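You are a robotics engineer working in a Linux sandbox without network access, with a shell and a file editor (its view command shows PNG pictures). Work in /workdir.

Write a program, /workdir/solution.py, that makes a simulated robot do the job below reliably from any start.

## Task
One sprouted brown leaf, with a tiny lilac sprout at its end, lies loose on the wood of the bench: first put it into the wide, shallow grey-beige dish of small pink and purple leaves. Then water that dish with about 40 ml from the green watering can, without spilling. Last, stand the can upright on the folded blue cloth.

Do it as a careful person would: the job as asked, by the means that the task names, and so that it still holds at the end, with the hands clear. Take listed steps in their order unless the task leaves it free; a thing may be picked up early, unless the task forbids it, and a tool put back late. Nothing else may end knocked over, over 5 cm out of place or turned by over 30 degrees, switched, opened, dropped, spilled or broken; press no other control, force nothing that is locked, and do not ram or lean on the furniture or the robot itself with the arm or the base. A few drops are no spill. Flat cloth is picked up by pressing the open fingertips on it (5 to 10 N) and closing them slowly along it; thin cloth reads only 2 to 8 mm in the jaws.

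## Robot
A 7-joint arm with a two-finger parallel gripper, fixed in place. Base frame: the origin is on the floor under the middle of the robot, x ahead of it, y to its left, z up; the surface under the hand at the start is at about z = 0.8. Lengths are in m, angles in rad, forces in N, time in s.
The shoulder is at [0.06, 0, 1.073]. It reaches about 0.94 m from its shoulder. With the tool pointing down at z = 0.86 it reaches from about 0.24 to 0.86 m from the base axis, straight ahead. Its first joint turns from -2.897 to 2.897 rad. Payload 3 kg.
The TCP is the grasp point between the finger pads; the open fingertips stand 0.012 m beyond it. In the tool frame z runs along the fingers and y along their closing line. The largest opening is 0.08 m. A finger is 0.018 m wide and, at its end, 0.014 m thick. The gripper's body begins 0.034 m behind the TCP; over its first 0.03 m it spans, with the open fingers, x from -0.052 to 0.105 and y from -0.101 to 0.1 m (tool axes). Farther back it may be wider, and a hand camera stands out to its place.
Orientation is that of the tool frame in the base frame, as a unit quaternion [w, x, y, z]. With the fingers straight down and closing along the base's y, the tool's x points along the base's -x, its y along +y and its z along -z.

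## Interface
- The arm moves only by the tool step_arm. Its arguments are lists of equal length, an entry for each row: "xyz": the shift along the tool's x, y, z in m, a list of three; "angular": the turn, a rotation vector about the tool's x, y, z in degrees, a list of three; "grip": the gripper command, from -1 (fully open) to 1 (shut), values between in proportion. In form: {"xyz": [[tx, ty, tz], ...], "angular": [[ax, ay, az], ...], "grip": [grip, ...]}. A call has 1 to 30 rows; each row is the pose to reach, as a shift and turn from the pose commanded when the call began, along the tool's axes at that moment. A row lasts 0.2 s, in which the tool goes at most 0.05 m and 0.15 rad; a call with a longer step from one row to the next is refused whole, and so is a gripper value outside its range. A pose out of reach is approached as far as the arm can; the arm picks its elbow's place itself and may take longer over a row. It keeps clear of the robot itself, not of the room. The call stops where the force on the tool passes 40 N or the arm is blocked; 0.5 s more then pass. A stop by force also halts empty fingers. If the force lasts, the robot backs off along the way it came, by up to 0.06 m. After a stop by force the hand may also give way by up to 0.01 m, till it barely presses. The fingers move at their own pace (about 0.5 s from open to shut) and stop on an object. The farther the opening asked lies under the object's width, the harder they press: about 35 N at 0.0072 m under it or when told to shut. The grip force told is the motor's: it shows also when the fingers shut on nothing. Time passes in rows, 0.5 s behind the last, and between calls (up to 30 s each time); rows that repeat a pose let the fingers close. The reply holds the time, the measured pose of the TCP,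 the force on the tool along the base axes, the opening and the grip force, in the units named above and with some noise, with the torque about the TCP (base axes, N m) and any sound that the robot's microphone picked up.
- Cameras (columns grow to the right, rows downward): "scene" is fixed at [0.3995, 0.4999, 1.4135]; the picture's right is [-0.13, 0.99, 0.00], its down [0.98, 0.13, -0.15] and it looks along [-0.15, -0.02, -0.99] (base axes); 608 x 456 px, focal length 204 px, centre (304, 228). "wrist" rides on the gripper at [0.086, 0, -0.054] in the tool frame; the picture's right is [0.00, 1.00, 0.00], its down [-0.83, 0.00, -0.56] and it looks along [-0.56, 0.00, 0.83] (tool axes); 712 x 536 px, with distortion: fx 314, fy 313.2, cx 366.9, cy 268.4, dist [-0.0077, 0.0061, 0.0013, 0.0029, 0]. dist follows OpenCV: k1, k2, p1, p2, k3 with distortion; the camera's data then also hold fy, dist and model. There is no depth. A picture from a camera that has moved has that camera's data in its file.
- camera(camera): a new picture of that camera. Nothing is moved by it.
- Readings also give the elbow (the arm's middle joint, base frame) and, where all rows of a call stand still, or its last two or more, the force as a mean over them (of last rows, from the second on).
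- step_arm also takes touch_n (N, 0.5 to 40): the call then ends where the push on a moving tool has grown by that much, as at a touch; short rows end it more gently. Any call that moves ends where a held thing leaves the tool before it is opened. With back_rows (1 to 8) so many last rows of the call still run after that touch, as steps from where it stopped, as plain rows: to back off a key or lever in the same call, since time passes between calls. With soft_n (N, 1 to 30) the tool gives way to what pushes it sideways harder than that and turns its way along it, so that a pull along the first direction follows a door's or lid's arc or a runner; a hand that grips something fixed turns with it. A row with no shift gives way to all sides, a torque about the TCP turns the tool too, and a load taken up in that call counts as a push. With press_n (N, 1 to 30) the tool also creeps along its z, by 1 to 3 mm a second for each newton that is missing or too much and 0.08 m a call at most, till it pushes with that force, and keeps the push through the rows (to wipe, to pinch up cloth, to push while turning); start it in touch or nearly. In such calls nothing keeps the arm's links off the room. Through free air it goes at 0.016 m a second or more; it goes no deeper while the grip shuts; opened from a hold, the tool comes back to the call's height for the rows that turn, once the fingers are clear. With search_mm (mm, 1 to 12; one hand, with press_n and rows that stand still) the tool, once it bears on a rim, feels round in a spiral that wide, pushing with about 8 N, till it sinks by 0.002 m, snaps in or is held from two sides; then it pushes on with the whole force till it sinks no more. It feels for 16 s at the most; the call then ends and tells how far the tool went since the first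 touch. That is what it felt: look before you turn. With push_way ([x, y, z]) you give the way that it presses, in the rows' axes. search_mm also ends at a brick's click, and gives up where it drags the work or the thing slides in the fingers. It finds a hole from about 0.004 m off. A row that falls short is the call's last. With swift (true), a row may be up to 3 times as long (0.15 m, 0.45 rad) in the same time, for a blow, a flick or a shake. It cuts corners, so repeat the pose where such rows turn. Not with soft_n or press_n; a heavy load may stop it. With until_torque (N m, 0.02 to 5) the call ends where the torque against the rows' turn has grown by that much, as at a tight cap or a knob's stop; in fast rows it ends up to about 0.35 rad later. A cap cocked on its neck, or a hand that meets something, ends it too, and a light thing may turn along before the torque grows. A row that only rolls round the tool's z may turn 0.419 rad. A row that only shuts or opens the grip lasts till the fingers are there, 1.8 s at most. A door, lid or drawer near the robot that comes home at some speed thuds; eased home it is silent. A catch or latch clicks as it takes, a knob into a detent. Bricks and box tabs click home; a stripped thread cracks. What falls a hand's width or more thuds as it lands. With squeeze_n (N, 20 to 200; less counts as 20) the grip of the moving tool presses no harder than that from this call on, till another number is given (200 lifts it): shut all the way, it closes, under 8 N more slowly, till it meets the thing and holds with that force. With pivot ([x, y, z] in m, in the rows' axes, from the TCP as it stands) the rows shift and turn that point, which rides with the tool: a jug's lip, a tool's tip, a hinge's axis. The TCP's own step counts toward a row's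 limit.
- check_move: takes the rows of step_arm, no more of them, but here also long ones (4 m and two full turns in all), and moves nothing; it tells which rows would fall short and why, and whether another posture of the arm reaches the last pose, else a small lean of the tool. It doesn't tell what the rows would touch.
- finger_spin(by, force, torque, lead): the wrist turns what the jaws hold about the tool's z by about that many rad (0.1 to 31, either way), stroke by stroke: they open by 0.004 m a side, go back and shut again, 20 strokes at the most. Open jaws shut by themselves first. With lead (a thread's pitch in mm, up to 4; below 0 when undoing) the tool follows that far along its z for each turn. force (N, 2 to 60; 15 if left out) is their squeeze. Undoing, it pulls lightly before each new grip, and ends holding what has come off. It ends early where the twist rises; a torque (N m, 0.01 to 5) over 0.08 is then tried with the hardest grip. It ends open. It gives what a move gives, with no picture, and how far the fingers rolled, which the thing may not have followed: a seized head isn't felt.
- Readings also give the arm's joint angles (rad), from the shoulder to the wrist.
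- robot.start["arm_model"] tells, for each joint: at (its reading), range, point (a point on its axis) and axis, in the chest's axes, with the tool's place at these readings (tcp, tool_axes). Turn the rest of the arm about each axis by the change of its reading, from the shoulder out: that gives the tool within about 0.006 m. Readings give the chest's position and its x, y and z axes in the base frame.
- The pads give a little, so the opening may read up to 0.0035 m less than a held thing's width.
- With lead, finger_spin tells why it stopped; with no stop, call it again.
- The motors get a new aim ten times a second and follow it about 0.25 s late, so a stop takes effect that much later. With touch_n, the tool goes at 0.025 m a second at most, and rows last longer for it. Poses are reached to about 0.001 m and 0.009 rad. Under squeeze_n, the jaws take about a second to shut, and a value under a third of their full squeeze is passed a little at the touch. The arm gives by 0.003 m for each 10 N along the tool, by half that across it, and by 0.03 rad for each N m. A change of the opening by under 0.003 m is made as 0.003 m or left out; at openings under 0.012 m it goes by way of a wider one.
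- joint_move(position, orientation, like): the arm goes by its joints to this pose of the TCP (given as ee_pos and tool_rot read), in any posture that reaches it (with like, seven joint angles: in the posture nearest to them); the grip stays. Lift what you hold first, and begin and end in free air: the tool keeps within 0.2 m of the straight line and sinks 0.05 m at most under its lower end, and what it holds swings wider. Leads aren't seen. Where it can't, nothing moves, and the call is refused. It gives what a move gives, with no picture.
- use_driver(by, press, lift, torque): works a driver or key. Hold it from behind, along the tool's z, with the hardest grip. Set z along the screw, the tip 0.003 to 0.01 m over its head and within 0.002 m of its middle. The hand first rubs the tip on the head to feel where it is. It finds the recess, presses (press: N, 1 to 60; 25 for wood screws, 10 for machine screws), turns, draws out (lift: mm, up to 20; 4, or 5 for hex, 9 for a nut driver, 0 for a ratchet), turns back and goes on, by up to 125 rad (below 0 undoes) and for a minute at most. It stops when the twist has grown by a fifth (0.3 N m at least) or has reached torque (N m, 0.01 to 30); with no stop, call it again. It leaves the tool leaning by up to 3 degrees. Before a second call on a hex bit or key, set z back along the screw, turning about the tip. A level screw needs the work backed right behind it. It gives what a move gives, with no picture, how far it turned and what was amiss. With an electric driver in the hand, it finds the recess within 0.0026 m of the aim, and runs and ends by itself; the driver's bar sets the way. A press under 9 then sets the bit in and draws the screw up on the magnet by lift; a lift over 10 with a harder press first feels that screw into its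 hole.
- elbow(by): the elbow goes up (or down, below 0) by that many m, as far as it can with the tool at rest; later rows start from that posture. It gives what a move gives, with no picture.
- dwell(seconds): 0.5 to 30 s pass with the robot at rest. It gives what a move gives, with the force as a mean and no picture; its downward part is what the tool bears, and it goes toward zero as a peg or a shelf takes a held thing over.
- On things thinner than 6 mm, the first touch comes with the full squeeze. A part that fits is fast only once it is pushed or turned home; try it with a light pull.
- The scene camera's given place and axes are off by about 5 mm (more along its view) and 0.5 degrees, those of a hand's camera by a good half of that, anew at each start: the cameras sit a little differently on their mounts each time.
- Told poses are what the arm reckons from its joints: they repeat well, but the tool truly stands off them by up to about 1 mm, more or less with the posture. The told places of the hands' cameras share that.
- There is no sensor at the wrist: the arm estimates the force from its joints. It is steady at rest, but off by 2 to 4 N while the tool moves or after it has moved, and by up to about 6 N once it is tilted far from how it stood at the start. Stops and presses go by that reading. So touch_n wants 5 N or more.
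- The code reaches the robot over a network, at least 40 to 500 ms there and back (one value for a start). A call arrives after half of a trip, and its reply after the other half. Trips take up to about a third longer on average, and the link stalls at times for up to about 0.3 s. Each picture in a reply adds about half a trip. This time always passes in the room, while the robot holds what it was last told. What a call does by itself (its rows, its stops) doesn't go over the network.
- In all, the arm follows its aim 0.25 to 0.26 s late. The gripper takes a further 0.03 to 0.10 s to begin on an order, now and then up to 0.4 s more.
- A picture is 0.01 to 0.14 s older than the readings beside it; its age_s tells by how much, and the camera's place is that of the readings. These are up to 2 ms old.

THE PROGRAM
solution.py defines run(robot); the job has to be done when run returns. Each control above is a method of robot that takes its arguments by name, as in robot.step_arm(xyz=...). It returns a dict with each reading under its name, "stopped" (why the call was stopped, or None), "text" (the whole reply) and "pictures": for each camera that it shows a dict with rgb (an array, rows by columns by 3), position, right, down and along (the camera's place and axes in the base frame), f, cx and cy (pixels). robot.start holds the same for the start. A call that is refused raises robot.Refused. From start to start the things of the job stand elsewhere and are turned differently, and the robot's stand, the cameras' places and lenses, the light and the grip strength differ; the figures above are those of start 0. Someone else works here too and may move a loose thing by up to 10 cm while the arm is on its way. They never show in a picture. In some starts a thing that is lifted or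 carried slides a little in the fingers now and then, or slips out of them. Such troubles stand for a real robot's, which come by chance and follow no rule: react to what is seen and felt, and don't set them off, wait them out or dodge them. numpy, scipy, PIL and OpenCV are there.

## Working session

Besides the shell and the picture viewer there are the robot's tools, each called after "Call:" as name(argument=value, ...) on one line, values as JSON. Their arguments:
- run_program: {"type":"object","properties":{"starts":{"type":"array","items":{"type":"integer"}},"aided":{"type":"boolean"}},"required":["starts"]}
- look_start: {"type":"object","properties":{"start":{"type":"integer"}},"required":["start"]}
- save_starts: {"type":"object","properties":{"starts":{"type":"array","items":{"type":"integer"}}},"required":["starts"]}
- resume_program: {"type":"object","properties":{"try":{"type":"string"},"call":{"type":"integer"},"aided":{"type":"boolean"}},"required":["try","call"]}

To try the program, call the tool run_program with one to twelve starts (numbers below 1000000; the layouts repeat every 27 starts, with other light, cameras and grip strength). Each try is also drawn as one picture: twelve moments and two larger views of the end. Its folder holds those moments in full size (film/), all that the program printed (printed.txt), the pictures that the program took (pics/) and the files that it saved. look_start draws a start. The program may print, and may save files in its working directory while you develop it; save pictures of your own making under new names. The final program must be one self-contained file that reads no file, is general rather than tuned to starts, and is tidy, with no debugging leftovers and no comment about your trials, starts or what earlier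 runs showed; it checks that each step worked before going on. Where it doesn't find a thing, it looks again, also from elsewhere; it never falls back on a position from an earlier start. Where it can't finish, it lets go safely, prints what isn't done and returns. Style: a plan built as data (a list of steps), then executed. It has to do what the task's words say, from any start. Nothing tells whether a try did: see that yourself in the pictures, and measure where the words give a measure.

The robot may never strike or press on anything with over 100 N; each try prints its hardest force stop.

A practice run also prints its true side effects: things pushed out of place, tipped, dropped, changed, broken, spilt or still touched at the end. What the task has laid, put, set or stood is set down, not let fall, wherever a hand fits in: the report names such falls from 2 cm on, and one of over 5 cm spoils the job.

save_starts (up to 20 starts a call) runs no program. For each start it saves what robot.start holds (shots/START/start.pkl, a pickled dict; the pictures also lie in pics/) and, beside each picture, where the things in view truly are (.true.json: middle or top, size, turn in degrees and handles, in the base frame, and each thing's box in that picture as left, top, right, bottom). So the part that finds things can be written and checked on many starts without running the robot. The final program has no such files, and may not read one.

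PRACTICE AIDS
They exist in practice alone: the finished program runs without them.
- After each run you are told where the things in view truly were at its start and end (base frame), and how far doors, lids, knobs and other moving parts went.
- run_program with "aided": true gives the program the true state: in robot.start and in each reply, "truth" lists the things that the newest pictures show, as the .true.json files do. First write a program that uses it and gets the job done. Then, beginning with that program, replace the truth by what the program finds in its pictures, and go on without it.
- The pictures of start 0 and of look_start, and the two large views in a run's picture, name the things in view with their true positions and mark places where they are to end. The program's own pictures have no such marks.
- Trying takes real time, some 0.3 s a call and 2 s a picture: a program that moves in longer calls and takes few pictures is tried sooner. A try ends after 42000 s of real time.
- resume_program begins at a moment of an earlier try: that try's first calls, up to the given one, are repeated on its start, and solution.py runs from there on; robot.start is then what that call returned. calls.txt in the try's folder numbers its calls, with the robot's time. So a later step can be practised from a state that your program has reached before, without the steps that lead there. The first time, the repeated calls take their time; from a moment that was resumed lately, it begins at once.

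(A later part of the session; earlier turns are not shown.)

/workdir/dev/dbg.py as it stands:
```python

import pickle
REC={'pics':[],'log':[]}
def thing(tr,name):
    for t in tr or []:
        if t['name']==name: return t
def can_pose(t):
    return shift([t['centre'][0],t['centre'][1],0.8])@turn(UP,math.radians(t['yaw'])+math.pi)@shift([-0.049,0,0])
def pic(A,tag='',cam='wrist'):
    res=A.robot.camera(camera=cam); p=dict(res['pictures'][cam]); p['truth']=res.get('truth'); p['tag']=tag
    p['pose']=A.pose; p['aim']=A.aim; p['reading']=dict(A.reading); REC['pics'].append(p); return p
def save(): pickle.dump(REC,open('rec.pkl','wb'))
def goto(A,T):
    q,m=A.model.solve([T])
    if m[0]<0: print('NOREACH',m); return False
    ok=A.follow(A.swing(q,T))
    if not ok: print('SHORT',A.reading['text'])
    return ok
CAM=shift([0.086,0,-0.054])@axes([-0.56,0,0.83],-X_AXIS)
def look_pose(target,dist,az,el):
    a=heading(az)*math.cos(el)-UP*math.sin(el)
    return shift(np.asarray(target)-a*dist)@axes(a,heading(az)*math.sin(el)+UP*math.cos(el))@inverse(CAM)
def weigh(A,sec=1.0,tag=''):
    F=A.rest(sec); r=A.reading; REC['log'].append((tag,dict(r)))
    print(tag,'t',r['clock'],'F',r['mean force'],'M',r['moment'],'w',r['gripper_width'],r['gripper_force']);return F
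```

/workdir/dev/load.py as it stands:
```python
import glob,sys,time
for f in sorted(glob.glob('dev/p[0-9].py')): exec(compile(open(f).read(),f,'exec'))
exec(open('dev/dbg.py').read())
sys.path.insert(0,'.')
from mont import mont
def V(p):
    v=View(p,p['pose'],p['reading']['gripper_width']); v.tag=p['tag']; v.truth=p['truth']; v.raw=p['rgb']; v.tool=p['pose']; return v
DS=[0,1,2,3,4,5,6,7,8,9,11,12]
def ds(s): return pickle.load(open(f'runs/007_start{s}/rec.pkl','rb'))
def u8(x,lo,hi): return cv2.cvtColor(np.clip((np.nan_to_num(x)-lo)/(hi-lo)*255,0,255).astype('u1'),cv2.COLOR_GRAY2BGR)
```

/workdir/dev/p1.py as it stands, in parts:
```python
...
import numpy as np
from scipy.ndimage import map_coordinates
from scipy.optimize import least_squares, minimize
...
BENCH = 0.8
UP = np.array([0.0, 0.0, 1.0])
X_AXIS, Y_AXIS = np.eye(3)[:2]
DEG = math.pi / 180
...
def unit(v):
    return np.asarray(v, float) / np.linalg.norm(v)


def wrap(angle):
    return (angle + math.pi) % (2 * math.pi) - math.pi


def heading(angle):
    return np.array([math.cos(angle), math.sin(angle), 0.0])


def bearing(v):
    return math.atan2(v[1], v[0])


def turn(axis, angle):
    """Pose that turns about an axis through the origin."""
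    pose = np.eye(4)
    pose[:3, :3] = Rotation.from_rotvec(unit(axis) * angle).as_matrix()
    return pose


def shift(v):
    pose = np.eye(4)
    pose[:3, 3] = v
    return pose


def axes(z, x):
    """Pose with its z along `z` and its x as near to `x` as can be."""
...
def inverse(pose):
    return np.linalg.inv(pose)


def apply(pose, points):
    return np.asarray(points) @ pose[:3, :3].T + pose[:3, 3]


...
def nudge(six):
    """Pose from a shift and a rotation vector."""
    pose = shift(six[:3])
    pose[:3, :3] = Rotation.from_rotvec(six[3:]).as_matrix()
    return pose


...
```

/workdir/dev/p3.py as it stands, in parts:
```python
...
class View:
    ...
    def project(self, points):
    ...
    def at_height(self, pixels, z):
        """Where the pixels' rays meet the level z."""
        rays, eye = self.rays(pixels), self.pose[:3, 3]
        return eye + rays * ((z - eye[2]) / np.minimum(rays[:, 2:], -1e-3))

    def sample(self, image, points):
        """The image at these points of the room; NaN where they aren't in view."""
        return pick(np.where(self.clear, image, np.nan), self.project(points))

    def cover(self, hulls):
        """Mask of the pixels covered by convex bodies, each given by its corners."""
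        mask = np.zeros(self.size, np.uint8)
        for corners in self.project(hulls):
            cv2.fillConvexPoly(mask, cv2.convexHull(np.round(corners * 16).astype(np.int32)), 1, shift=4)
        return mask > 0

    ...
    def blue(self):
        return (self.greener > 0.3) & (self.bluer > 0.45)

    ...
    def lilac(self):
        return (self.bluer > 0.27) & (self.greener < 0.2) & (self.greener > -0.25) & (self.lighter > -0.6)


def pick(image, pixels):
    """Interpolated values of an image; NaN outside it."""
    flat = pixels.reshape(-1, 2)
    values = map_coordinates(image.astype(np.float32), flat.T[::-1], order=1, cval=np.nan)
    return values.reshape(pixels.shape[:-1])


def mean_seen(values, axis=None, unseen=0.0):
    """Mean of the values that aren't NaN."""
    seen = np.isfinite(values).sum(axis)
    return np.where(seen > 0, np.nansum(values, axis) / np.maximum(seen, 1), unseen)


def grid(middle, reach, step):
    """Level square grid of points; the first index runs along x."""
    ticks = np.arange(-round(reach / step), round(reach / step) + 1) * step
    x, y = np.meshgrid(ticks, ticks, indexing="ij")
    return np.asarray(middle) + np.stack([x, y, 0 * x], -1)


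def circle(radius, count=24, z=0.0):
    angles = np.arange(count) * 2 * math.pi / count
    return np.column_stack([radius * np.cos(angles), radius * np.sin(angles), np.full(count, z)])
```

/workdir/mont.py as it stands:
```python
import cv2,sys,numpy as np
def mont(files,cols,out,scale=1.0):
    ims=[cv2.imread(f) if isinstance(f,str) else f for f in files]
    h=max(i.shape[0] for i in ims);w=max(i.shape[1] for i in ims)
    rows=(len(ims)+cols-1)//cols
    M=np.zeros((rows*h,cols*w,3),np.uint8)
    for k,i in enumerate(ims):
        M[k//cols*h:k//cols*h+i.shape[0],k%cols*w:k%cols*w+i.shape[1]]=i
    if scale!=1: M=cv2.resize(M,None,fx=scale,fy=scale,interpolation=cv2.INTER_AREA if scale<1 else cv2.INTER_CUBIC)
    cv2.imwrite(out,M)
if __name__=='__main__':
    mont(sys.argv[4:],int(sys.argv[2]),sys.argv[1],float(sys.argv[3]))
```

View /workdir/v/a.png

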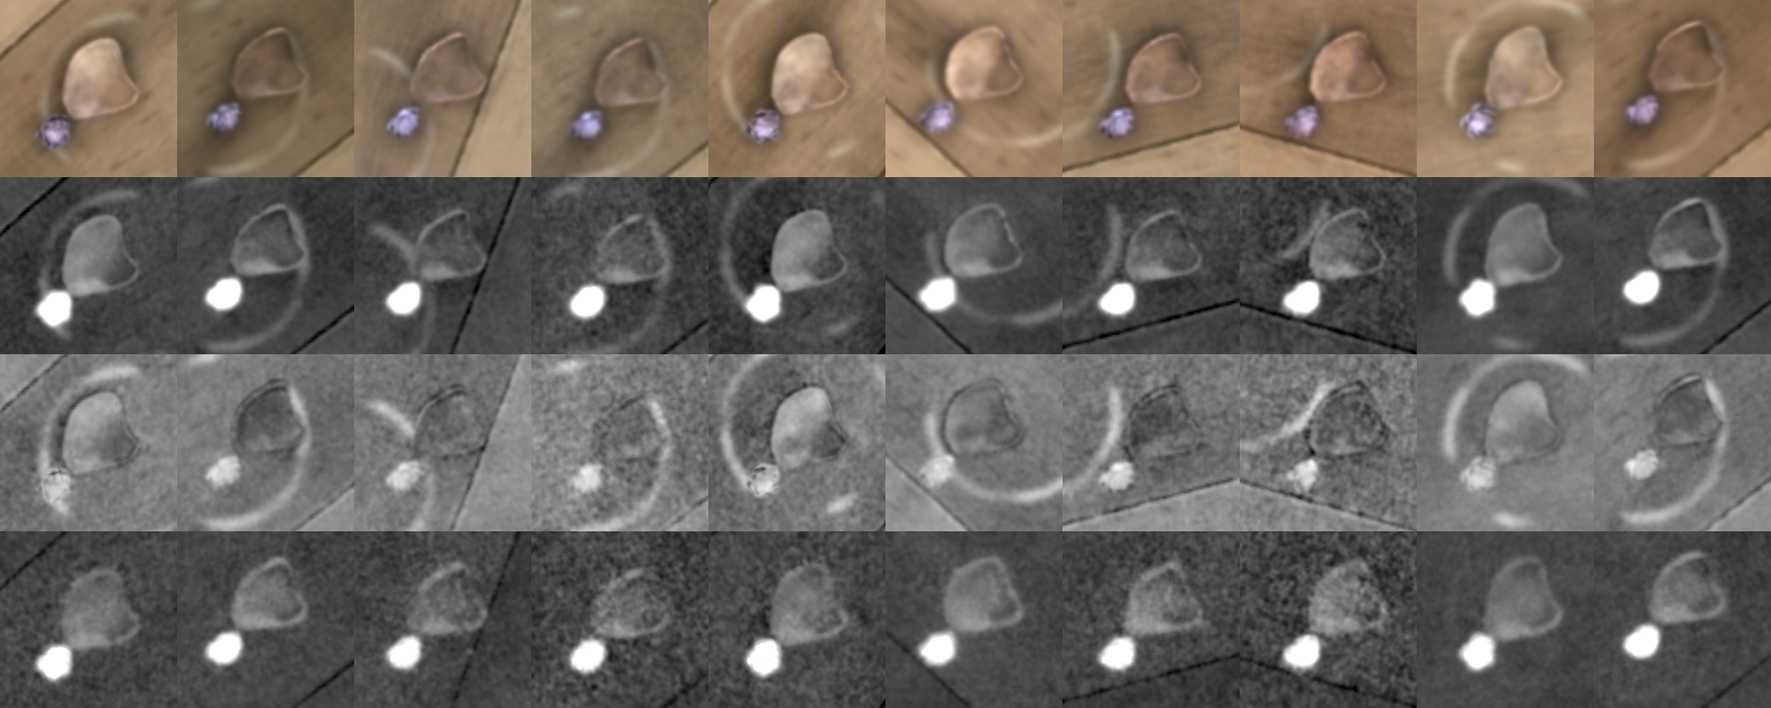

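```bash
cd /workdir; cat > dev/p4.py <<'E'

# -------------------------------------------------------------- the watering can

def body_rings(profile, count):
    """Oval rings from rows of height, half length and half width."""
    return np.array([circle(1, count) * [a, b, 0] + z * UP for z, a, b in profile])


def tube_rings(spine, count):
    """Rings of a tube in the can's middle plane, from rows of x, z, half depth and half width."""
    centres = np.column_stack([spine[:, 0], 0 * spine[:, 0], spine[:, 1]])
    across = np.cross(np.gradient(centres, axis=0), Y_AXIS)
    around = circle(1, count)
    return np.array([c + np.outer(around[:, 0] * depth, unit(n)) + np.outer(around[:, 1] * width, Y_AXIS)
                     for c, n, (depth, width) in zip(centres, across, spine[:, 2:])])


def resampled(rows_mm, count, smooth=True):
    rows = np.array(rows_mm, float) / 1000
    run = np.r_[0, np.cumsum(np.linalg.norm(np.diff(rows[:, :2], axis=0), axis=1))]
    return make_interp_spline(run, rows, k=3 if smooth else 1)(np.linspace(0, run[-1], count))


class Can:
    """The can's shape. Its frame lies in the middle of its foot, with x toward the spout."""

    BODY = resampled([(0, 67, 45), (4, 68, 46), (78, 66, 44.5), (90, 62, 42), (117, 43, 29), (126, 42, 28.5)],
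                     22, smooth=False)
    HANDLE = resampled([(x, z, 5, 8.3) for x, z in [
        (-68, 27), (-82, 50), (-88, 75), (-88.5, 100), (-85, 125), (-77, 145), (-66, 161), (-51, 173),
        (-33, 180), (-13, 181.5), (4, 179), (17, 171), (27, 157), (33, 140), (37, 123)]], 36)
    SPOUT = resampled([(62, 32, 15, 13), (89, 50, 12, 11), (109, 65, 10, 9.5), (129, 85, 8, 8),
                       (149, 110, 7, 7), (169, 136, 6, 6), (187, 161, 5.5, 5.5)], 22)
    STRUT = resampled([(42, 118, 4.5, 4), (139, 105, 4.5, 4)], 10, smooth=False)
    TIP = np.array([0.187, 0.0, 0.161])

    PARTS = [body_rings(BODY, 48), tube_rings(HANDLE, 16), tube_rings(SPOUT, 16), tube_rings(STRUT, 12)]
    SKIN = np.vstack([rings.reshape(-1, 3) for rings in PARTS])
    CORE = np.vstack([rings.mean(1)[::2] for rings in PARTS[1:3]] + [circle(0.035, 6, z) for z in (0.015, 0.05)])

    @classmethod
    def outline(cls, view, pose):
        """Points of the skin that lie on the can's outline in a view."""
        mask = np.zeros(view.size, bool)
        for rings in cls.PARTS:
            mask |= view.cover(apply(pose, np.concatenate([rings[:-1], rings[1:]], 1)))
        depth = cv2.distanceTransform(mask.astype(np.uint8), cv2.DIST_L2, 3)
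        return cls.SKIN[view.sample(depth, apply(pose, cls.SKIN)) < 1.2]

    @classmethod
    def fit(cls, views, pose, freedom, rounds=5):
        """Lays the outline on the edges of the green in the views.

        `freedom` holds the likely error of the pose along and about its own axes.
        Gives the pose and the share of the outline that lies on an edge."""
        fields = []
        for view in views:
            green = cv2.medianBlur(view.green.astype(np.uint8), 3)
            inside, outside = (cv2.distanceTransform(m, cv2.DIST_L2, 5) for m in (green, 1 - green))
            fields.append(cv2.GaussianBlur(np.where(green, 0.5 - inside, outside - 0.5), (0, 0), 0.8))

        def misses(scaled, outlines):
            placed = pose @ nudge(scaled * freedom)
            return np.concatenate([np.nan_to_num(pick(field, view.project(apply(placed, points))), nan=0.0)
                                   for view, field, points in zip(views, fields, outlines)])

        scaled = np.zeros(6)
        for slack in np.geomspace(5, 1, rounds):
            outlines = [cls.outline(view, pose @ nudge(scaled * freedom)) for view in views]
            if sum(map(len, outlines)) < 60:
                return pose, 0.0
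            scaled = least_squares(lambda s: np.r_[misses(s, outlines), s], scaled, loss="cauchy",
                                   f_scale=slack, diff_step=None, max_nfev=12).x
        return pose @ nudge(scaled * freedom), float(np.mean(abs(misses(scaled, outlines)) < 1.5))


STANDING = np.array([0.02, 0.02, 0.0002, 0.0003, 0.0003, 0.3])


def find_can(views, middle, reach):
    """Pose of the can, standing within reach of a place; None if it isn't seen."""
    def greenness(points):
        return mean_seen(np.stack([view.sample(view.green, points) for view in views]), 0, unseen=0.3).mean(-1)

    places = grid([middle[0], middle[1], BENCH], reach, 0.015).reshape(-1, 1, 3)
    places = places[np.argsort(-greenness(places + Can.CORE[-12:]))[:150]]
    turns = [turn(UP, a) for a in np.arange(0, 360, 8) * DEG]
    scores = np.array([greenness(places + apply(t, Can.CORE)) for t in turns])
    k, n = np.unravel_index(scores.argmax(), scores.shape)
    if scores[k, n] < 0.5:
        return None
    pose, share = Can.fit(views, shift(places[n, 0]) @ turns[k], STANDING)
    return upright(pose) if share > 0.4 else None


def upright(pose, z=BENCH):
    return shift([pose[0, 3], pose[1, 3], z]) @ turn(UP, bearing(pose[:3, 0]))


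# ------------------------------------------------------- the dish, cloth and leaf

DISH_RADIUS = 0.13
DISH_RIM = BENCH + 0.039
DISH_LEAVES = BENCH + 0.028
CLOTH_TOP = BENCH + 0.02


def find_dish(views, middle, reach):
    """Middle of the disc of dark soil with purple leaves, at the bench's level; None if it isn't seen."""
    def shares(masks, points):
        return mean_seen(np.stack([v.sample(m, points) for v, m in zip(views, masks)]), 0).mean(-1)

    soil = [cv2.blur((v.lighter < -0.75).astype(np.float32), (5, 5)) for v in views]
    purple = [cv2.blur(((v.bluer > 0.15) & (v.greener < 0.15) & (v.lighter > -0.6)).astype(np.float32), (5, 5))
              for v in views]
    disc = np.vstack([circle(r, n, DISH_LEAVES - 0.005) for r, n in ((0.02, 5), (0.045, 11), (0.07, 17), (0.095, 23))])
    edge, rim = circle(0.104, 40, DISH_LEAVES - 0.005), circle(DISH_RADIUS - 0.003, 40, DISH_RIM)

    places = grid([middle[0], middle[1], 0], reach, 0.02).reshape(-1, 1, 3)
    scores = np.minimum(shares(soil, places + disc), 0.4) * np.minimum(shares(purple, places + disc), 0.3)
    scores *= 1 - np.minimum(2 * shares(soil, places + rim), 0.8)
    places = grid(places[scores.argmax(), 0], 0.04, 0.003).reshape(-1, 1, 3)
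    best = places[(shares(soil, places + edge) - 2 * shares(soil, places + rim)).argmax()]
    if shares(soil, best + disc) < 0.15 or shares(purple, best + disc) < 0.08 or shares(soil, best + rim) > 0.2:
        return None
    return best[0] + BENCH * UP


def blobs(mask):
    count, labels = cv2.connectedComponents(mask.astype(np.uint8))
    for label in range(1, count):
        yield np.argwhere(labels == label)[:, ::-1]


def find_cloth(views):
    """Middle of the blue cloth's top, from a view that shows it whole; None if there is none."""
    for view in reversed(views):
        open_view = cv2.erode(view.clear.astype(np.uint8), np.ones((5, 5)), borderValue=0)
        for pixels in blobs(cv2.medianBlur(view.blue.astype(np.uint8), 5)):
            if len(pixels) > 800 and open_view[pixels[:, 1], pixels[:, 0]].all():
                top = view.at_height(pixels, CLOTH_TOP - 0.005)[:, :2]
                middle, sides, _ = cv2.minAreaRect(top.astype(np.float32))
                if 0.1 < min(sides) and max(sides) < 0.24:
                    return np.array([*middle, CLOTH_TOP])
    return None


def find_leaf(view, level=BENCH):
    """Pose of the loose leaf: the middle of its blade, with x pointing away from its sprout."""
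    pink = cv2.GaussianBlur(view.bluer - view.greener, (0, 0), 1.0)
    ground = view.wood | view.blue
    blade = grid([0.025, 0, 0.004], 0.012, 0.002).reshape(-1, 3)
    blade = blade[np.linalg.norm(blade - blade.mean(0), axis=1) < 0.0121]
    angles = np.arange(0, 360, 4) * DEG
    blades = np.array([apply(turn(UP, a), blade) for a in angles])
    best, best_score = None, 0.025
    for pixels in blobs(view.lilac & view.clear):
        sprout = view.at_height(pixels.mean(0), level + 0.006)[0]
        distance = np.linalg.norm(sprout - view.pose[:3, 3])
        size = math.sqrt(len(pixels)) * distance / view.focal[0]
        if not (0.006 < size < 0.022 and distance < 0.8):
            continue
        if mean_seen(view.sample(ground, sprout + circle(0.055, 32))) < 0.7:
            continue
        tint = mean_seen(view.sample(np.clip(pink, -0.1, 0.2), sprout + blades), 1)
        if tint.max() - np.median(tint) > best_score:
            best_score = tint.max() - np.median(tint)
            weights = np.maximum(tint - tint.max() + best_score / 2, 0)
            way = bearing([weights @ np.cos(angles), weights @ np.sin(angles)])
            best = upright(shift(sprout + 0.026 * heading(way)) @ turn(UP, way), level)
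    return best

E
sed -i 's/^from scipy.ndimage/from scipy.interpolate import make_interp_spline\nfrom scipy.ndimage/' dev/p1.py
cat > dev/t1.py <<'E'
exec(open('dev/load.py').read())
np.set_printoptions(precision=1,suppress=True)
for s in DS:
    d=ds(s); vs=[V(p) for p in d['pics']]; S=d['seen']; sv=[v for v in vs if v.tag=='survey']
    C=can_pose(S['watering can']); o=[str(s)]
    def ce(P): return 'None' if P is None else '%s %.1f'%((P[:2,3]-C[:2,3])*1000,wrap(bearing(P[:3,0])-bearing(C[:3,0]))/DEG)
    t=time.time(); o.append('can '+ce(find_can(sv,[0.06,0],1.0))+' %.1fs'%(time.time()-t)); o.append(ce(find_can([v for v in vs if v.tag=='can'],C[:3,3]+0.03,0.15)))
    D=np.array(S['leaf dish']['centre'])
    def de(P,D): return 'None' if P is None else str((P-D)[:2]*1000)
    o.append('dish '+de(find_dish(sv,[0.06,0],1.0),D)); o.append(de(find_dish([v for v in vs if v.tag=='dish'],D,0.15),D))
    o.append('cloth '+de(find_cloth(sv),np.array(S['folded cleaning cloth']['centre'])))
    t=S['sprouted brown leaf']; F=shift(t['centre'])@turn(UP,t['yaw']*DEG); o.append('\n   leaf')
    for v in vs:
        if v.tag in('survey','leaf'):
            P=find_leaf(v)
            if P is None: o.append('-')
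            else: Q=inverse(F)@P; o.append('%s%4.0f'%(Q[:2,3]*1000,bearing(Q[:3,0])/DEG))
    print(' | '.join(o))
E
python3 dev/t1.py
```

```text
0 | can [-1.6 -2.7] 2.1 0.3s | [-3.3  1.3] -0.4 | dish [-5. -6.] | [-6. -6.] | cloth [-6.4 -2.6] | 
   leaf | [ 323.3 -419.9] -30 | [273.4 -78.7] 133 | - | [0.4 2.1] 138 | [3.1 5.1] 133
1 | can [-3.2 -8.5] -1.3 0.3s | [ 1.6 -2.3] -0.5 | dish [  4. -10.] | [ 3. -8.] | cloth [ 0.9 -5.5] | 
   leaf | [-282.3  429.7] 172 | [-101.9  -51.9]-148 | - | [-7.4 -2.9] 144 | [-275.   413.7] -81
2 | can [-2.2 -2.5] 1.2 0.3s | [ 0.5 -1.3] 0.2 | dish [ 0. -9.] | [ 1. -5.] | cloth [-4.9 -7.7] | 
   leaf | [ 216.9 -326.6] 170 | [-8.5 -5.9] 153 | - | [-5.9 -2.1] 145 | [-4.3 -2.9] 149
3 | can [2.8 2.5] -1.9 0.3s | [ 4.5 -1.8] 0.4 | dish [ 3. -2.] | [ 4. -2.] | cloth [ 5.8 -7.7] | 
   leaf | [  -2.9 -306.2] 138 | [   0.8 -195.8]-110 | [   2.4 -201.2]-119 | [-4.   0.9] 144 | [-283.2  421.8]-103
4 | can [-1.8  1.4] -1.3 0.3s | [-1.2  0.9] -0.3 | dish [-4. -2.] | [-3. -3.] | cloth [-2.3 -2.2] | 
   leaf | [ 357.2 -386.5] -10 | [-0.1  3.1] 131 | - | [-2.1  2.9] 137 | [-0.2  3.1] 134
5 | can [ 3.8 -1.6] 0.4 0.3s | [ 3.6 -1.2] 0.5 | dish [ 3. -5.] | [ 4. -2.] | cloth [ 3.8 -6.1] | 
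   leaf | [-144.6   33.4]  83 | [-128.7   41.4] 143 | [-103.7  143.2]-150 | [-6.5  0.4] 140 | [-106.1  144.1]-138
6 | can [ 0.1 -1.3] -2.1 0.3s | [ 0.3 -0.2] -0.8 | dish [ 2. -5.] | [ 0. -3.] | cloth [-0.2 -2.9] | 
   leaf | [-97.  469.2] 148 | [-233.    26.6] -97 | - | [-5.3 -0. ] 145 | [-109.8  477.3] 150
7 | can [-0.7 -1.2] 0.8 0.3s | [ 0.3 -1.5] 0.5 | dish [-1. -7.] | [ 0. -5.] | cloth [-0.7 -4. ] | 
   leaf | [154.8 455.8]-111 | [-10.5   1. ] 154 | - | [-5.7  3.9] 144 | [-6.8  1. ] 150
8 | can [2.5 0.3] 1.7 0.3s | [ 2.4 -2.2] 1.2 | dish [-1. -3.] | [ 0. -3.] | cloth [-1.6 -2.8] | 
   leaf | [-11.4 228.8] -37 | [ -8.5 226.8] -45 | [-13.4 226.1] -36 | [-4.   6.3] 135 | [  54.1 -501.4]  11
9 | can [ -5.3 -11.8] 2.7 0.3s | [ 1.8 -3. ] 0.2 | dish [ -1. -13.] | [  0. -11.] | cloth [-3.4 -9.7] | 
   leaf | [ -32.8 -118.2]-175 | [-136.9  -66.9] -67 | [-111.   -72.6]-102 | [-141.3  -81.4] -56 | [-8.2 -6.4] 148
11 | can [-2.   3.8] 0.0 0.4s | [1.1 4.3] -0.1 | dish [ 231. -644.] | [-6.  3.] | cloth [-4.3 -0.2] | 
   leaf | - | - | [-128.2 -236.3]  18 | [-131.3 -242.9]  61 | [-128.4 -234.6]  15 | [ -58.2 -286.6] 105
12 | can [-2.1  1.1] 1.8 0.3s | [-1.9  2.2] 0.3 | dish [-5.  1.] | [-6. -3.] | cloth [-4.4 -2.2] | 
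   leaf | [ 44.5 538. ] 112 | [-244.8   95.5] -14 | - | [-118.5  169.2]-145 | [-132.   172.9]-113
```

```bash
cd /workdir; python3 - <<'E'
s=open('dev/p3.py').read()
s=s.replace("return (self.bluer > 0.27) & (self.greener < 0.2) & (self.greener > -0.25) & (self.lighter > -0.6)","return (self.bluer - self.greener > 0.24) & (self.bluer > 0.2) & (self.greener < 0.25) & (self.lighter > -0.6)")
open('dev/p3.py','w').write(s)
E
python3 dev/t1.py | grep leaf; python3 - <<'E'
exec(open('dev/load.py').read())
d=ds(11); vs=[V(p) for p in d['pics'] if p['tag']=='survey'][:2]
d=ds(9); vs+=[V(p) for p in d['pics'] if p['tag']=='dish']
ims=[]
for v in vs:
    im=v.raw[:,:,::-1].copy(); im[~v.clear]//=3; ims.append(im)
for v in vs:
    im=np.zeros_like(v.raw); im[v.wood]=(60,90,120); im[v.lighter<-0.75]=(255,0,0); im[(v.bluer > 0.15) & (v.greener < 0.15) & (v.lighter > -0.6)]=(255,0,255); im[v.lilac]=255; im[v.green]=(0,255,0); ims.append(im)
mont(ims,3,'v/a.png',0.75)
E
```

```text
   leaf | [ 319.1 -417. ] 150 | [1.  1.8] 131 | - | [0.5 2.1] 137 | [3.1 5.1] 132
   leaf | [-357.9  465.7]-171 | [-9.5 -4.5] 151 | - | [-7.4 -3. ] 144 | [-258.4  411.9] -34
   leaf | [-480.9  196.7] 176 | [-8.5 -5.9] 153 | - | [-5.9 -2.1] 145 | [-4.4 -2.8] 149
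   leaf | [-325.2  465.7] -41 | [-2.9 -4.2] 150 | - | [-4.1  0.9] 144 | [-262.1  422.1] -34
   leaf | [ 361.3 -388.1] -17 | [-0.3  3.3] 131 | - | [-2.   2.8] 137 | [-0.4  3.2] 134
   leaf | [389.1 392.8]  69 | [-6.8  0.6] 138 | - | [-6.3  0.2] 140 | [-5.5 -1.5] 143
   leaf | [-98.7 462.6] -70 | [-6.9 -2.1] 152 | - | [-5.3 -0.1] 146 | [-114.4  471.9]-173
   leaf | [155.2 455.6]-107 | [-10.4   0.8] 154 | - | [-5.6  3.9] 144 | [156.5 485.9]  88
   leaf | [  52.9 -521.8] 103 | [-1.8  7.7] 127 | - | [-4.   6.3] 135 | [-2.2  5.4] 128
   leaf | [-277.9  424.9] -28 | [-15.1  -3.2] 150 | - | [-10.3  -2.4] 143 | [-8.1 -6.5] 148
   leaf | - | [-1.9  6.6] 127 | [-3.1  3. ] 130 | [-4.5 -2.9] 142 | [-4.6 -0.2] 137 | [2.6 1.7] 126
   leaf | [ 19.  580.6]-101 | [-0.7  2.8] 146 | - | [-2.   2.8] 141 | [-4.6  1.3] 149
```

View /workdir/v/a.png

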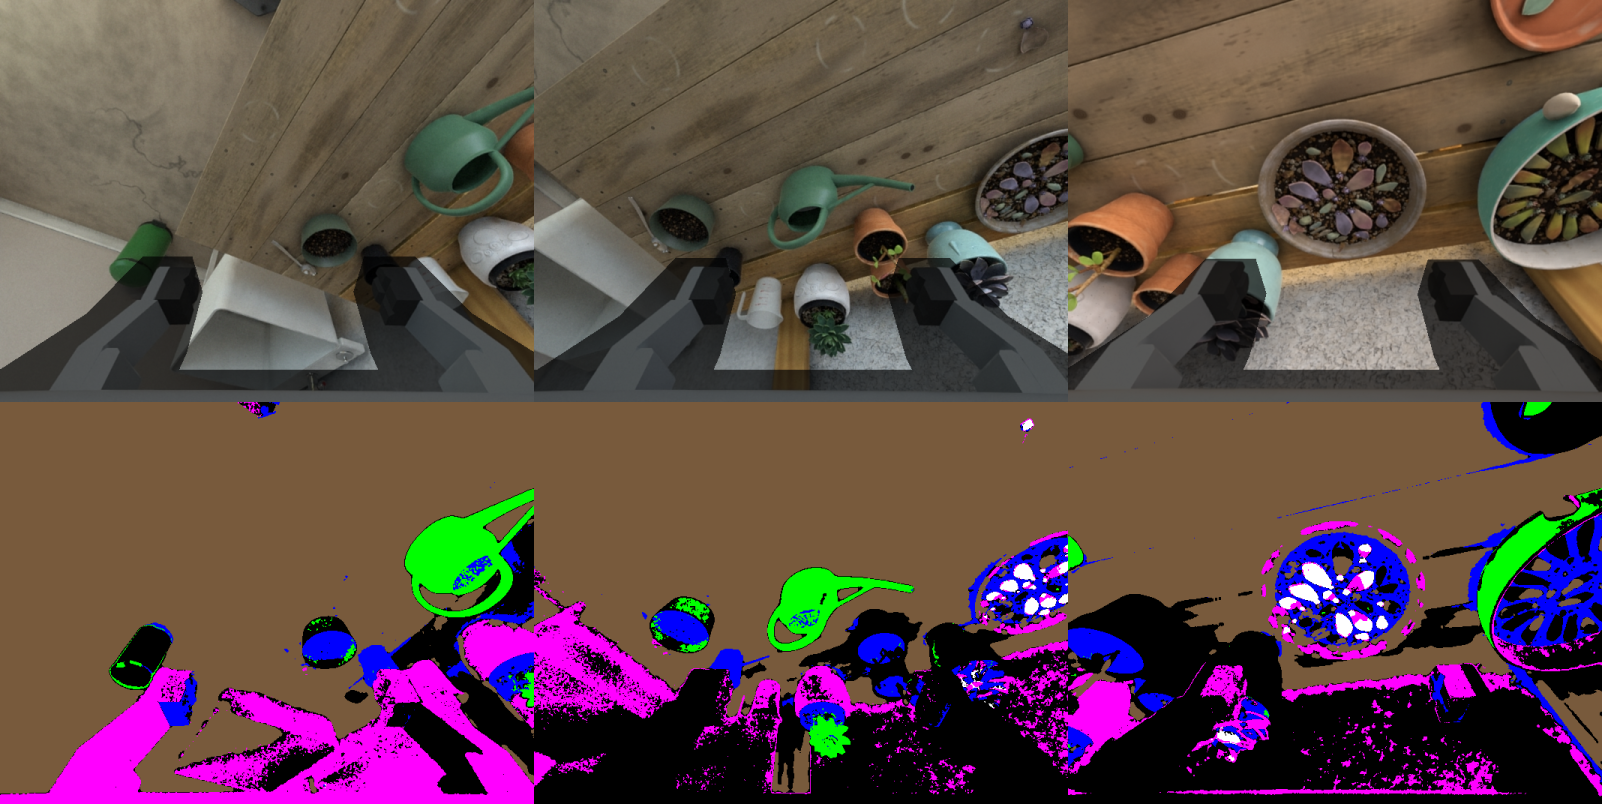

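```bash
cd /workdir; python3 - <<'E'
s=open('dev/p4.py').read()
s=s.replace('''    purple = [cv2.blur(((v.bluer > 0.15) & (v.greener < 0.15) & (v.lighter > -0.6)).astype(np.float32), (5, 5))
              for v in views]
''','''    purple = [cv2.blur(v.lilac.astype(np.float32), (5, 5)) for v in views]
''')
s=s.replace("shares(purple, best + disc) < 0.08","shares(purple, best + disc) < 0.04").replace("np.minimum(shares(purple, places + disc), 0.3)","np.minimum(shares(purple, places + disc), 0.2)")
s=s.replace('''        if mean_seen(view.sample(ground, sprout + circle(0.055, 32))) < 0.7:
            continue
''','''        alone = mean_seen(view.sample(view.bluer > 0.2, sprout + circle(0.018, 48))) < 0.04
        if not alone or mean_seen(view.sample(wood, sprout + circle(0.055, 32))) < 0.5:
            continue
''').replace("    ground = view.wood | view.blue\n","    wood = view.wood\n")
open('dev/p4.py','w').write(s)
E
python3 dev/t1.py | cut -d'|' -f2-8 | cut -c1-130
cat > dev/p5.py <<'E'

# -------------------------------------------------------------------- the water

class Water:
    """The water in the can: how much lies under a level, and where its edge is seen."""

    WALL = 0.002
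    INSIDE = resampled(1000 * (Can.BODY - [0, WALL, WALL]), 126, smooth=False)
    LINING = body_rings(INSIDE[4:-8], 360).reshape(-1, 3)
    LINING = LINING[(abs(LINING[:, 1]) > 0.018) | (LINING[:, 0] < 0) | (LINING[:, 2] > 0.06)]

    @classmethod
    def volume(cls, pose, level):
        """Millilitres in a can in this pose, filled to this height in the room."""
        z, a, b = cls.INSIDE[2:].T
        slope = np.maximum(np.hypot(a * pose[2, 0], b * pose[2, 1]), 1e-3)
        cut = np.clip((level - pose[2, 3] - z * pose[2, 2]) / slope, -1, 1)
        areas = a * b * (math.pi / 2 + np.arcsin(cut) + cut * np.sqrt(1 - cut * cut))
        return 1e6 * np.trapezoid(areas, z)

    @classmethod
    def kept(cls, pose):
        """Millilitres that a can in this pose holds without running over its spout."""
        return cls.volume(pose, apply(pose, Can.TIP)[2])

    @classmethod
    def in_sight(cls, view, pose):
        """Points of the inner wall that the view shows through the can's mouth."""
        eye = apply(inverse(pose), view.pose[:3, 3])
        z, a, b = cls.INSIDE[-1]
        mouth = cls.LINING + (eye - cls.LINING) * ((z - cls.LINING[:, 2:]) / (eye[2] - cls.LINING[:, 2:]))
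        points = apply(pose, cls.LINING[np.hypot(mouth[:, 0] / (a - 0.001), mouth[:, 1] / (b - 0.001)) < 1])
        rings = Can.PARTS[1][8:]
        handle = view.cover(apply(pose, np.concatenate([rings[:-1], rings[1:]], 1)))
        return points[view.sample(cv2.dilate(handle.astype(np.uint8), np.ones((5, 5))), points) < 0.01]

E
python3 - <<'E'
exec(open('dev/load.py').read())
p=dict(ds(0)['pics'][0]); 
for t in range(20,46,3): print(t,round(Water.kept(turn(Y_AXIS,t*DEG))),end='; ')
print()
from scipy.optimize import brentq
v=V(p); 
for flip in (False,True):
  for pt in [(-0.041,0.177),(-0.027,0.1807),(-0.013,0.1815),(0,0.180)]:
    for pitch in (0,10,20,30):
        G=shift([pt[0],0,pt[1]])@turn(Y_AXIS,-pitch*DEG)@axes(-UP,X_AXIS if flip else -X_AXIS)
        o=[]
        for vol,tilt in [(300,0),(400,0),(550,0),(300,33),(400,30),(550,26)]:
            C=turn(Y_AXIS,tilt*DEG); v.pose=C@G@CAM
            l=[brentq(lambda h:Water.volume(C,h)-x,-0.1,0.2) for x in (vol-40,vol)]
            P=Water.in_sight(v,C); P=P[(P[:,2]>l[0])&(P[:,2]<l[1])]
            o.append(len(set(map(tuple,np.round(v.project(P)).astype(int)))))
        print(flip,pt,pitch,o)
E
```

```text
 can [-1.6 -2.7] 2.1 0.3s | [-3.3  1.3] -0.4 | dish [-4. -4.] | [-6. -5.] | cloth [-6.4 -2.6] | 
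 [5.4 4.2] 133 | [1.  1.8] 131 | - | [0.5 2.1] 137 | [3.1 5.1] 132
 can [-3.2 -8.5] -1.3 0.3s | [ 1.6 -2.3] -0.5 | dish [ 3. -9.] | [ 3. -8.] | cloth [ 0.9 -5.5] | 
 [-8.4 -4.1] 146 | [-9.5 -4.5] 151 | - | [-7.4 -3. ] 144 | [-5.4 -5.1] 147
 can [-2.2 -2.5] 1.2 0.3s | [ 0.5 -1.3] 0.2 | dish [ -1. -10.] | [ 0. -5.] | cloth [-4.9 -7.7] | 
 [-8.5 -4.3] 152 | [-8.5 -5.9] 153 | - | [-5.9 -2.1] 145 | [-4.4 -2.8] 149
 can [2.8 2.5] -1.9 0.3s | [ 4.5 -1.8] 0.4 | dish [ 3. -2.] | [3. 0.] | cloth [ 5.8 -7.7] | 
 [312.1 154.1]-168 | [-2.9 -4.2] 150 | - | [-4.1  0.9] 144 | [-4.1  1.7] 148
 can [-1.8  1.4] -1.3 0.3s | [-1.2  0.9] -0.3 | dish [-4. -2.] | [-3. -5.] | cloth [-2.3 -2.2] | 
 [0.2 2.9] 130 | [-0.3  3.3] 131 | - | [-2.   2.8] 137 | [-0.4  3.2] 134
 can [ 3.8 -1.6] 0.4 0.3s | [ 3.6 -1.2] 0.5 | dish [ 3. -5.] | [ 3. -3.] | cloth [ 3.8 -6.1] | 
 [-5.3  2.4] 134 | [-6.8  0.6] 138 | - | [-6.3  0.2] 140 | [-5.5 -1.5] 143
 can [ 0.1 -1.3] -2.1 0.2s | [ 0.3 -0.2] -0.8 | dish [ 2. -5.] | [ 0. -5.] | cloth [-0.2 -2.9] | 
 [340. -22.] 164 | [-6.9 -2.1] 152 | - | [-5.3 -0.1] 146 | [-5.3 -1.6] 150
 can [-0.7 -1.2] 0.8 0.3s | [ 0.3 -1.5] 0.5 | dish [-1. -8.] | [ 0. -5.] | cloth [-0.7 -4. ] | 
 [ 281.1 -185.2] 136 | [-10.4   0.8] 154 | - | [-5.6  3.9] 144 | [-6.8  1. ] 150
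 can [2.5 0.3] 1.7 0.3s | [ 2.4 -2.2] 1.2 | dish [-1. -3.] | [ 0. -3.] | cloth [-1.6 -2.8] | 
 [-4.4  6.7] 132 | [-1.8  7.7] 127 | - | [-4.   6.3] 135 | [-2.2  5.4] 128
 can [ -5.3 -11.8] 2.7 0.3s | [ 1.8 -3. ] 0.2 | dish [ -1. -13.] | [  0. -11.] | cloth [-3.4 -9.7] | 
 [-11.2  -4.9] 146 | [-15.1  -3.2] 150 | - | [-10.3  -2.4] 143 | [-8.1 -6.5] 148
 can [-2.   3.8] 0.0 0.4s | [1.1 4.3] -0.1 | dish [-9.  2.] | [-5.  3.] | cloth [-4.3 -0.2] | 
 - | [-1.9  6.6] 127 | [-82.5 330. ] -75 | [-87.  275.1]-122 | [-4.6 -0.2] 137 | [-85.1 335.5] -78
 can [-2.1  1.1] 1.8 0.3s | [-1.9  2.2] 0.3 | dish [-5.  1.] | [-6. -3.] | cloth [-4.4 -2.2] | 
 [-4.2  3.8] 141 | [-0.7  2.8] 146 | - | [-2.   2.8] 141 | [-4.6  1.3] 149
20 774; 23 689; 26 594; 29 489; 32 374; 35 258; 38 163; 41 92; 44 44; 
False (-0.041, 0.177) 0 [6, 58, 121, 148, 159, 155]
False (-0.041, 0.177) 10 [0, 0, 56, 70, 99, 128]
False (-0.041, 0.177) 20 [0, 0, 0, 0, 25, 83]
False (-0.041, 0.177) 30 [0, 0, 0, 0, 0, 2]
False (-0.027, 0.1807) 0 [49, 109, 140, 167, 174, 147]
False (-0.027, 0.1807) 10 [0, 24, 91, 108, 127, 142]
False (-0.027, 0.1807) 20 [0, 0, 8, 25, 63, 105]
False (-0.027, 0.1807) 30 [0, 0, 0, 0, 0, 21]
False (-0.013, 0.1815) 0 [79, 142, 159, 193, 191, 155]
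False (-0.013, 0.1815) 10 [15, 64, 119, 134, 144, 158]
False (-0.013, 0.1815) 20 [0, 0, 36, 41, 72, 112]
False (-0.013, 0.1815) 30 [0, 0, 0, 0, 0, 20]
False (0, 0.18) 0 [104, 150, 170, 202, 206, 160]
False (0, 0.18) 10 [34, 87, 131, 149, 159, 148]
False (0, 0.18) 20 [0, 0, 33, 22, 56, 97]
False (0, 0.18) 30 [0, 0, 0, 0, 0, 0]
True (-0.041, 0.177) 0 [242, 309, 241, 236, 222, 239]
True (-0.041, 0.177) 10 [249, 280, 183, 220, 198, 208]
True (-0.041, 0.177) 20 [225, 218, 62, 202, 180, 150]
True (-0.041, 0.177) 30 [129, 0, 0, 159, 135, 55]
True (-0.027, 0.1807) 0 [220, 288, 243, 182, 220, 246]
True (-0.027, 0.1807) 10 [214, 261, 202, 188, 190, 209]
True (-0.027, 0.1807) 20 [209, 234, 142, 173, 174, 180]
True (-0.027, 0.1807) 30 [177, 170, 0, 162, 161, 134]
True (-0.013, 0.1815) 0 [204, 268, 249, 132, 181, 235]
True (-0.013, 0.1815) 10 [201, 264, 209, 143, 192, 218]
True (-0.013, 0.1815) 20 [200, 239, 181, 157, 178, 181]
True (-0.013, 0.1815) 30 [186, 217, 115, 152, 171, 162]
True (0, 0.18) 0 [176, 244, 241, 78, 159, 213]
True (0, 0.18) 10 [189, 257, 234, 109, 175, 217]
True (0, 0.18) 20 [202, 245, 215, 139, 181, 206]
True (0, 0.18) 30 [185, 233, 169, 146, 176, 191]
```

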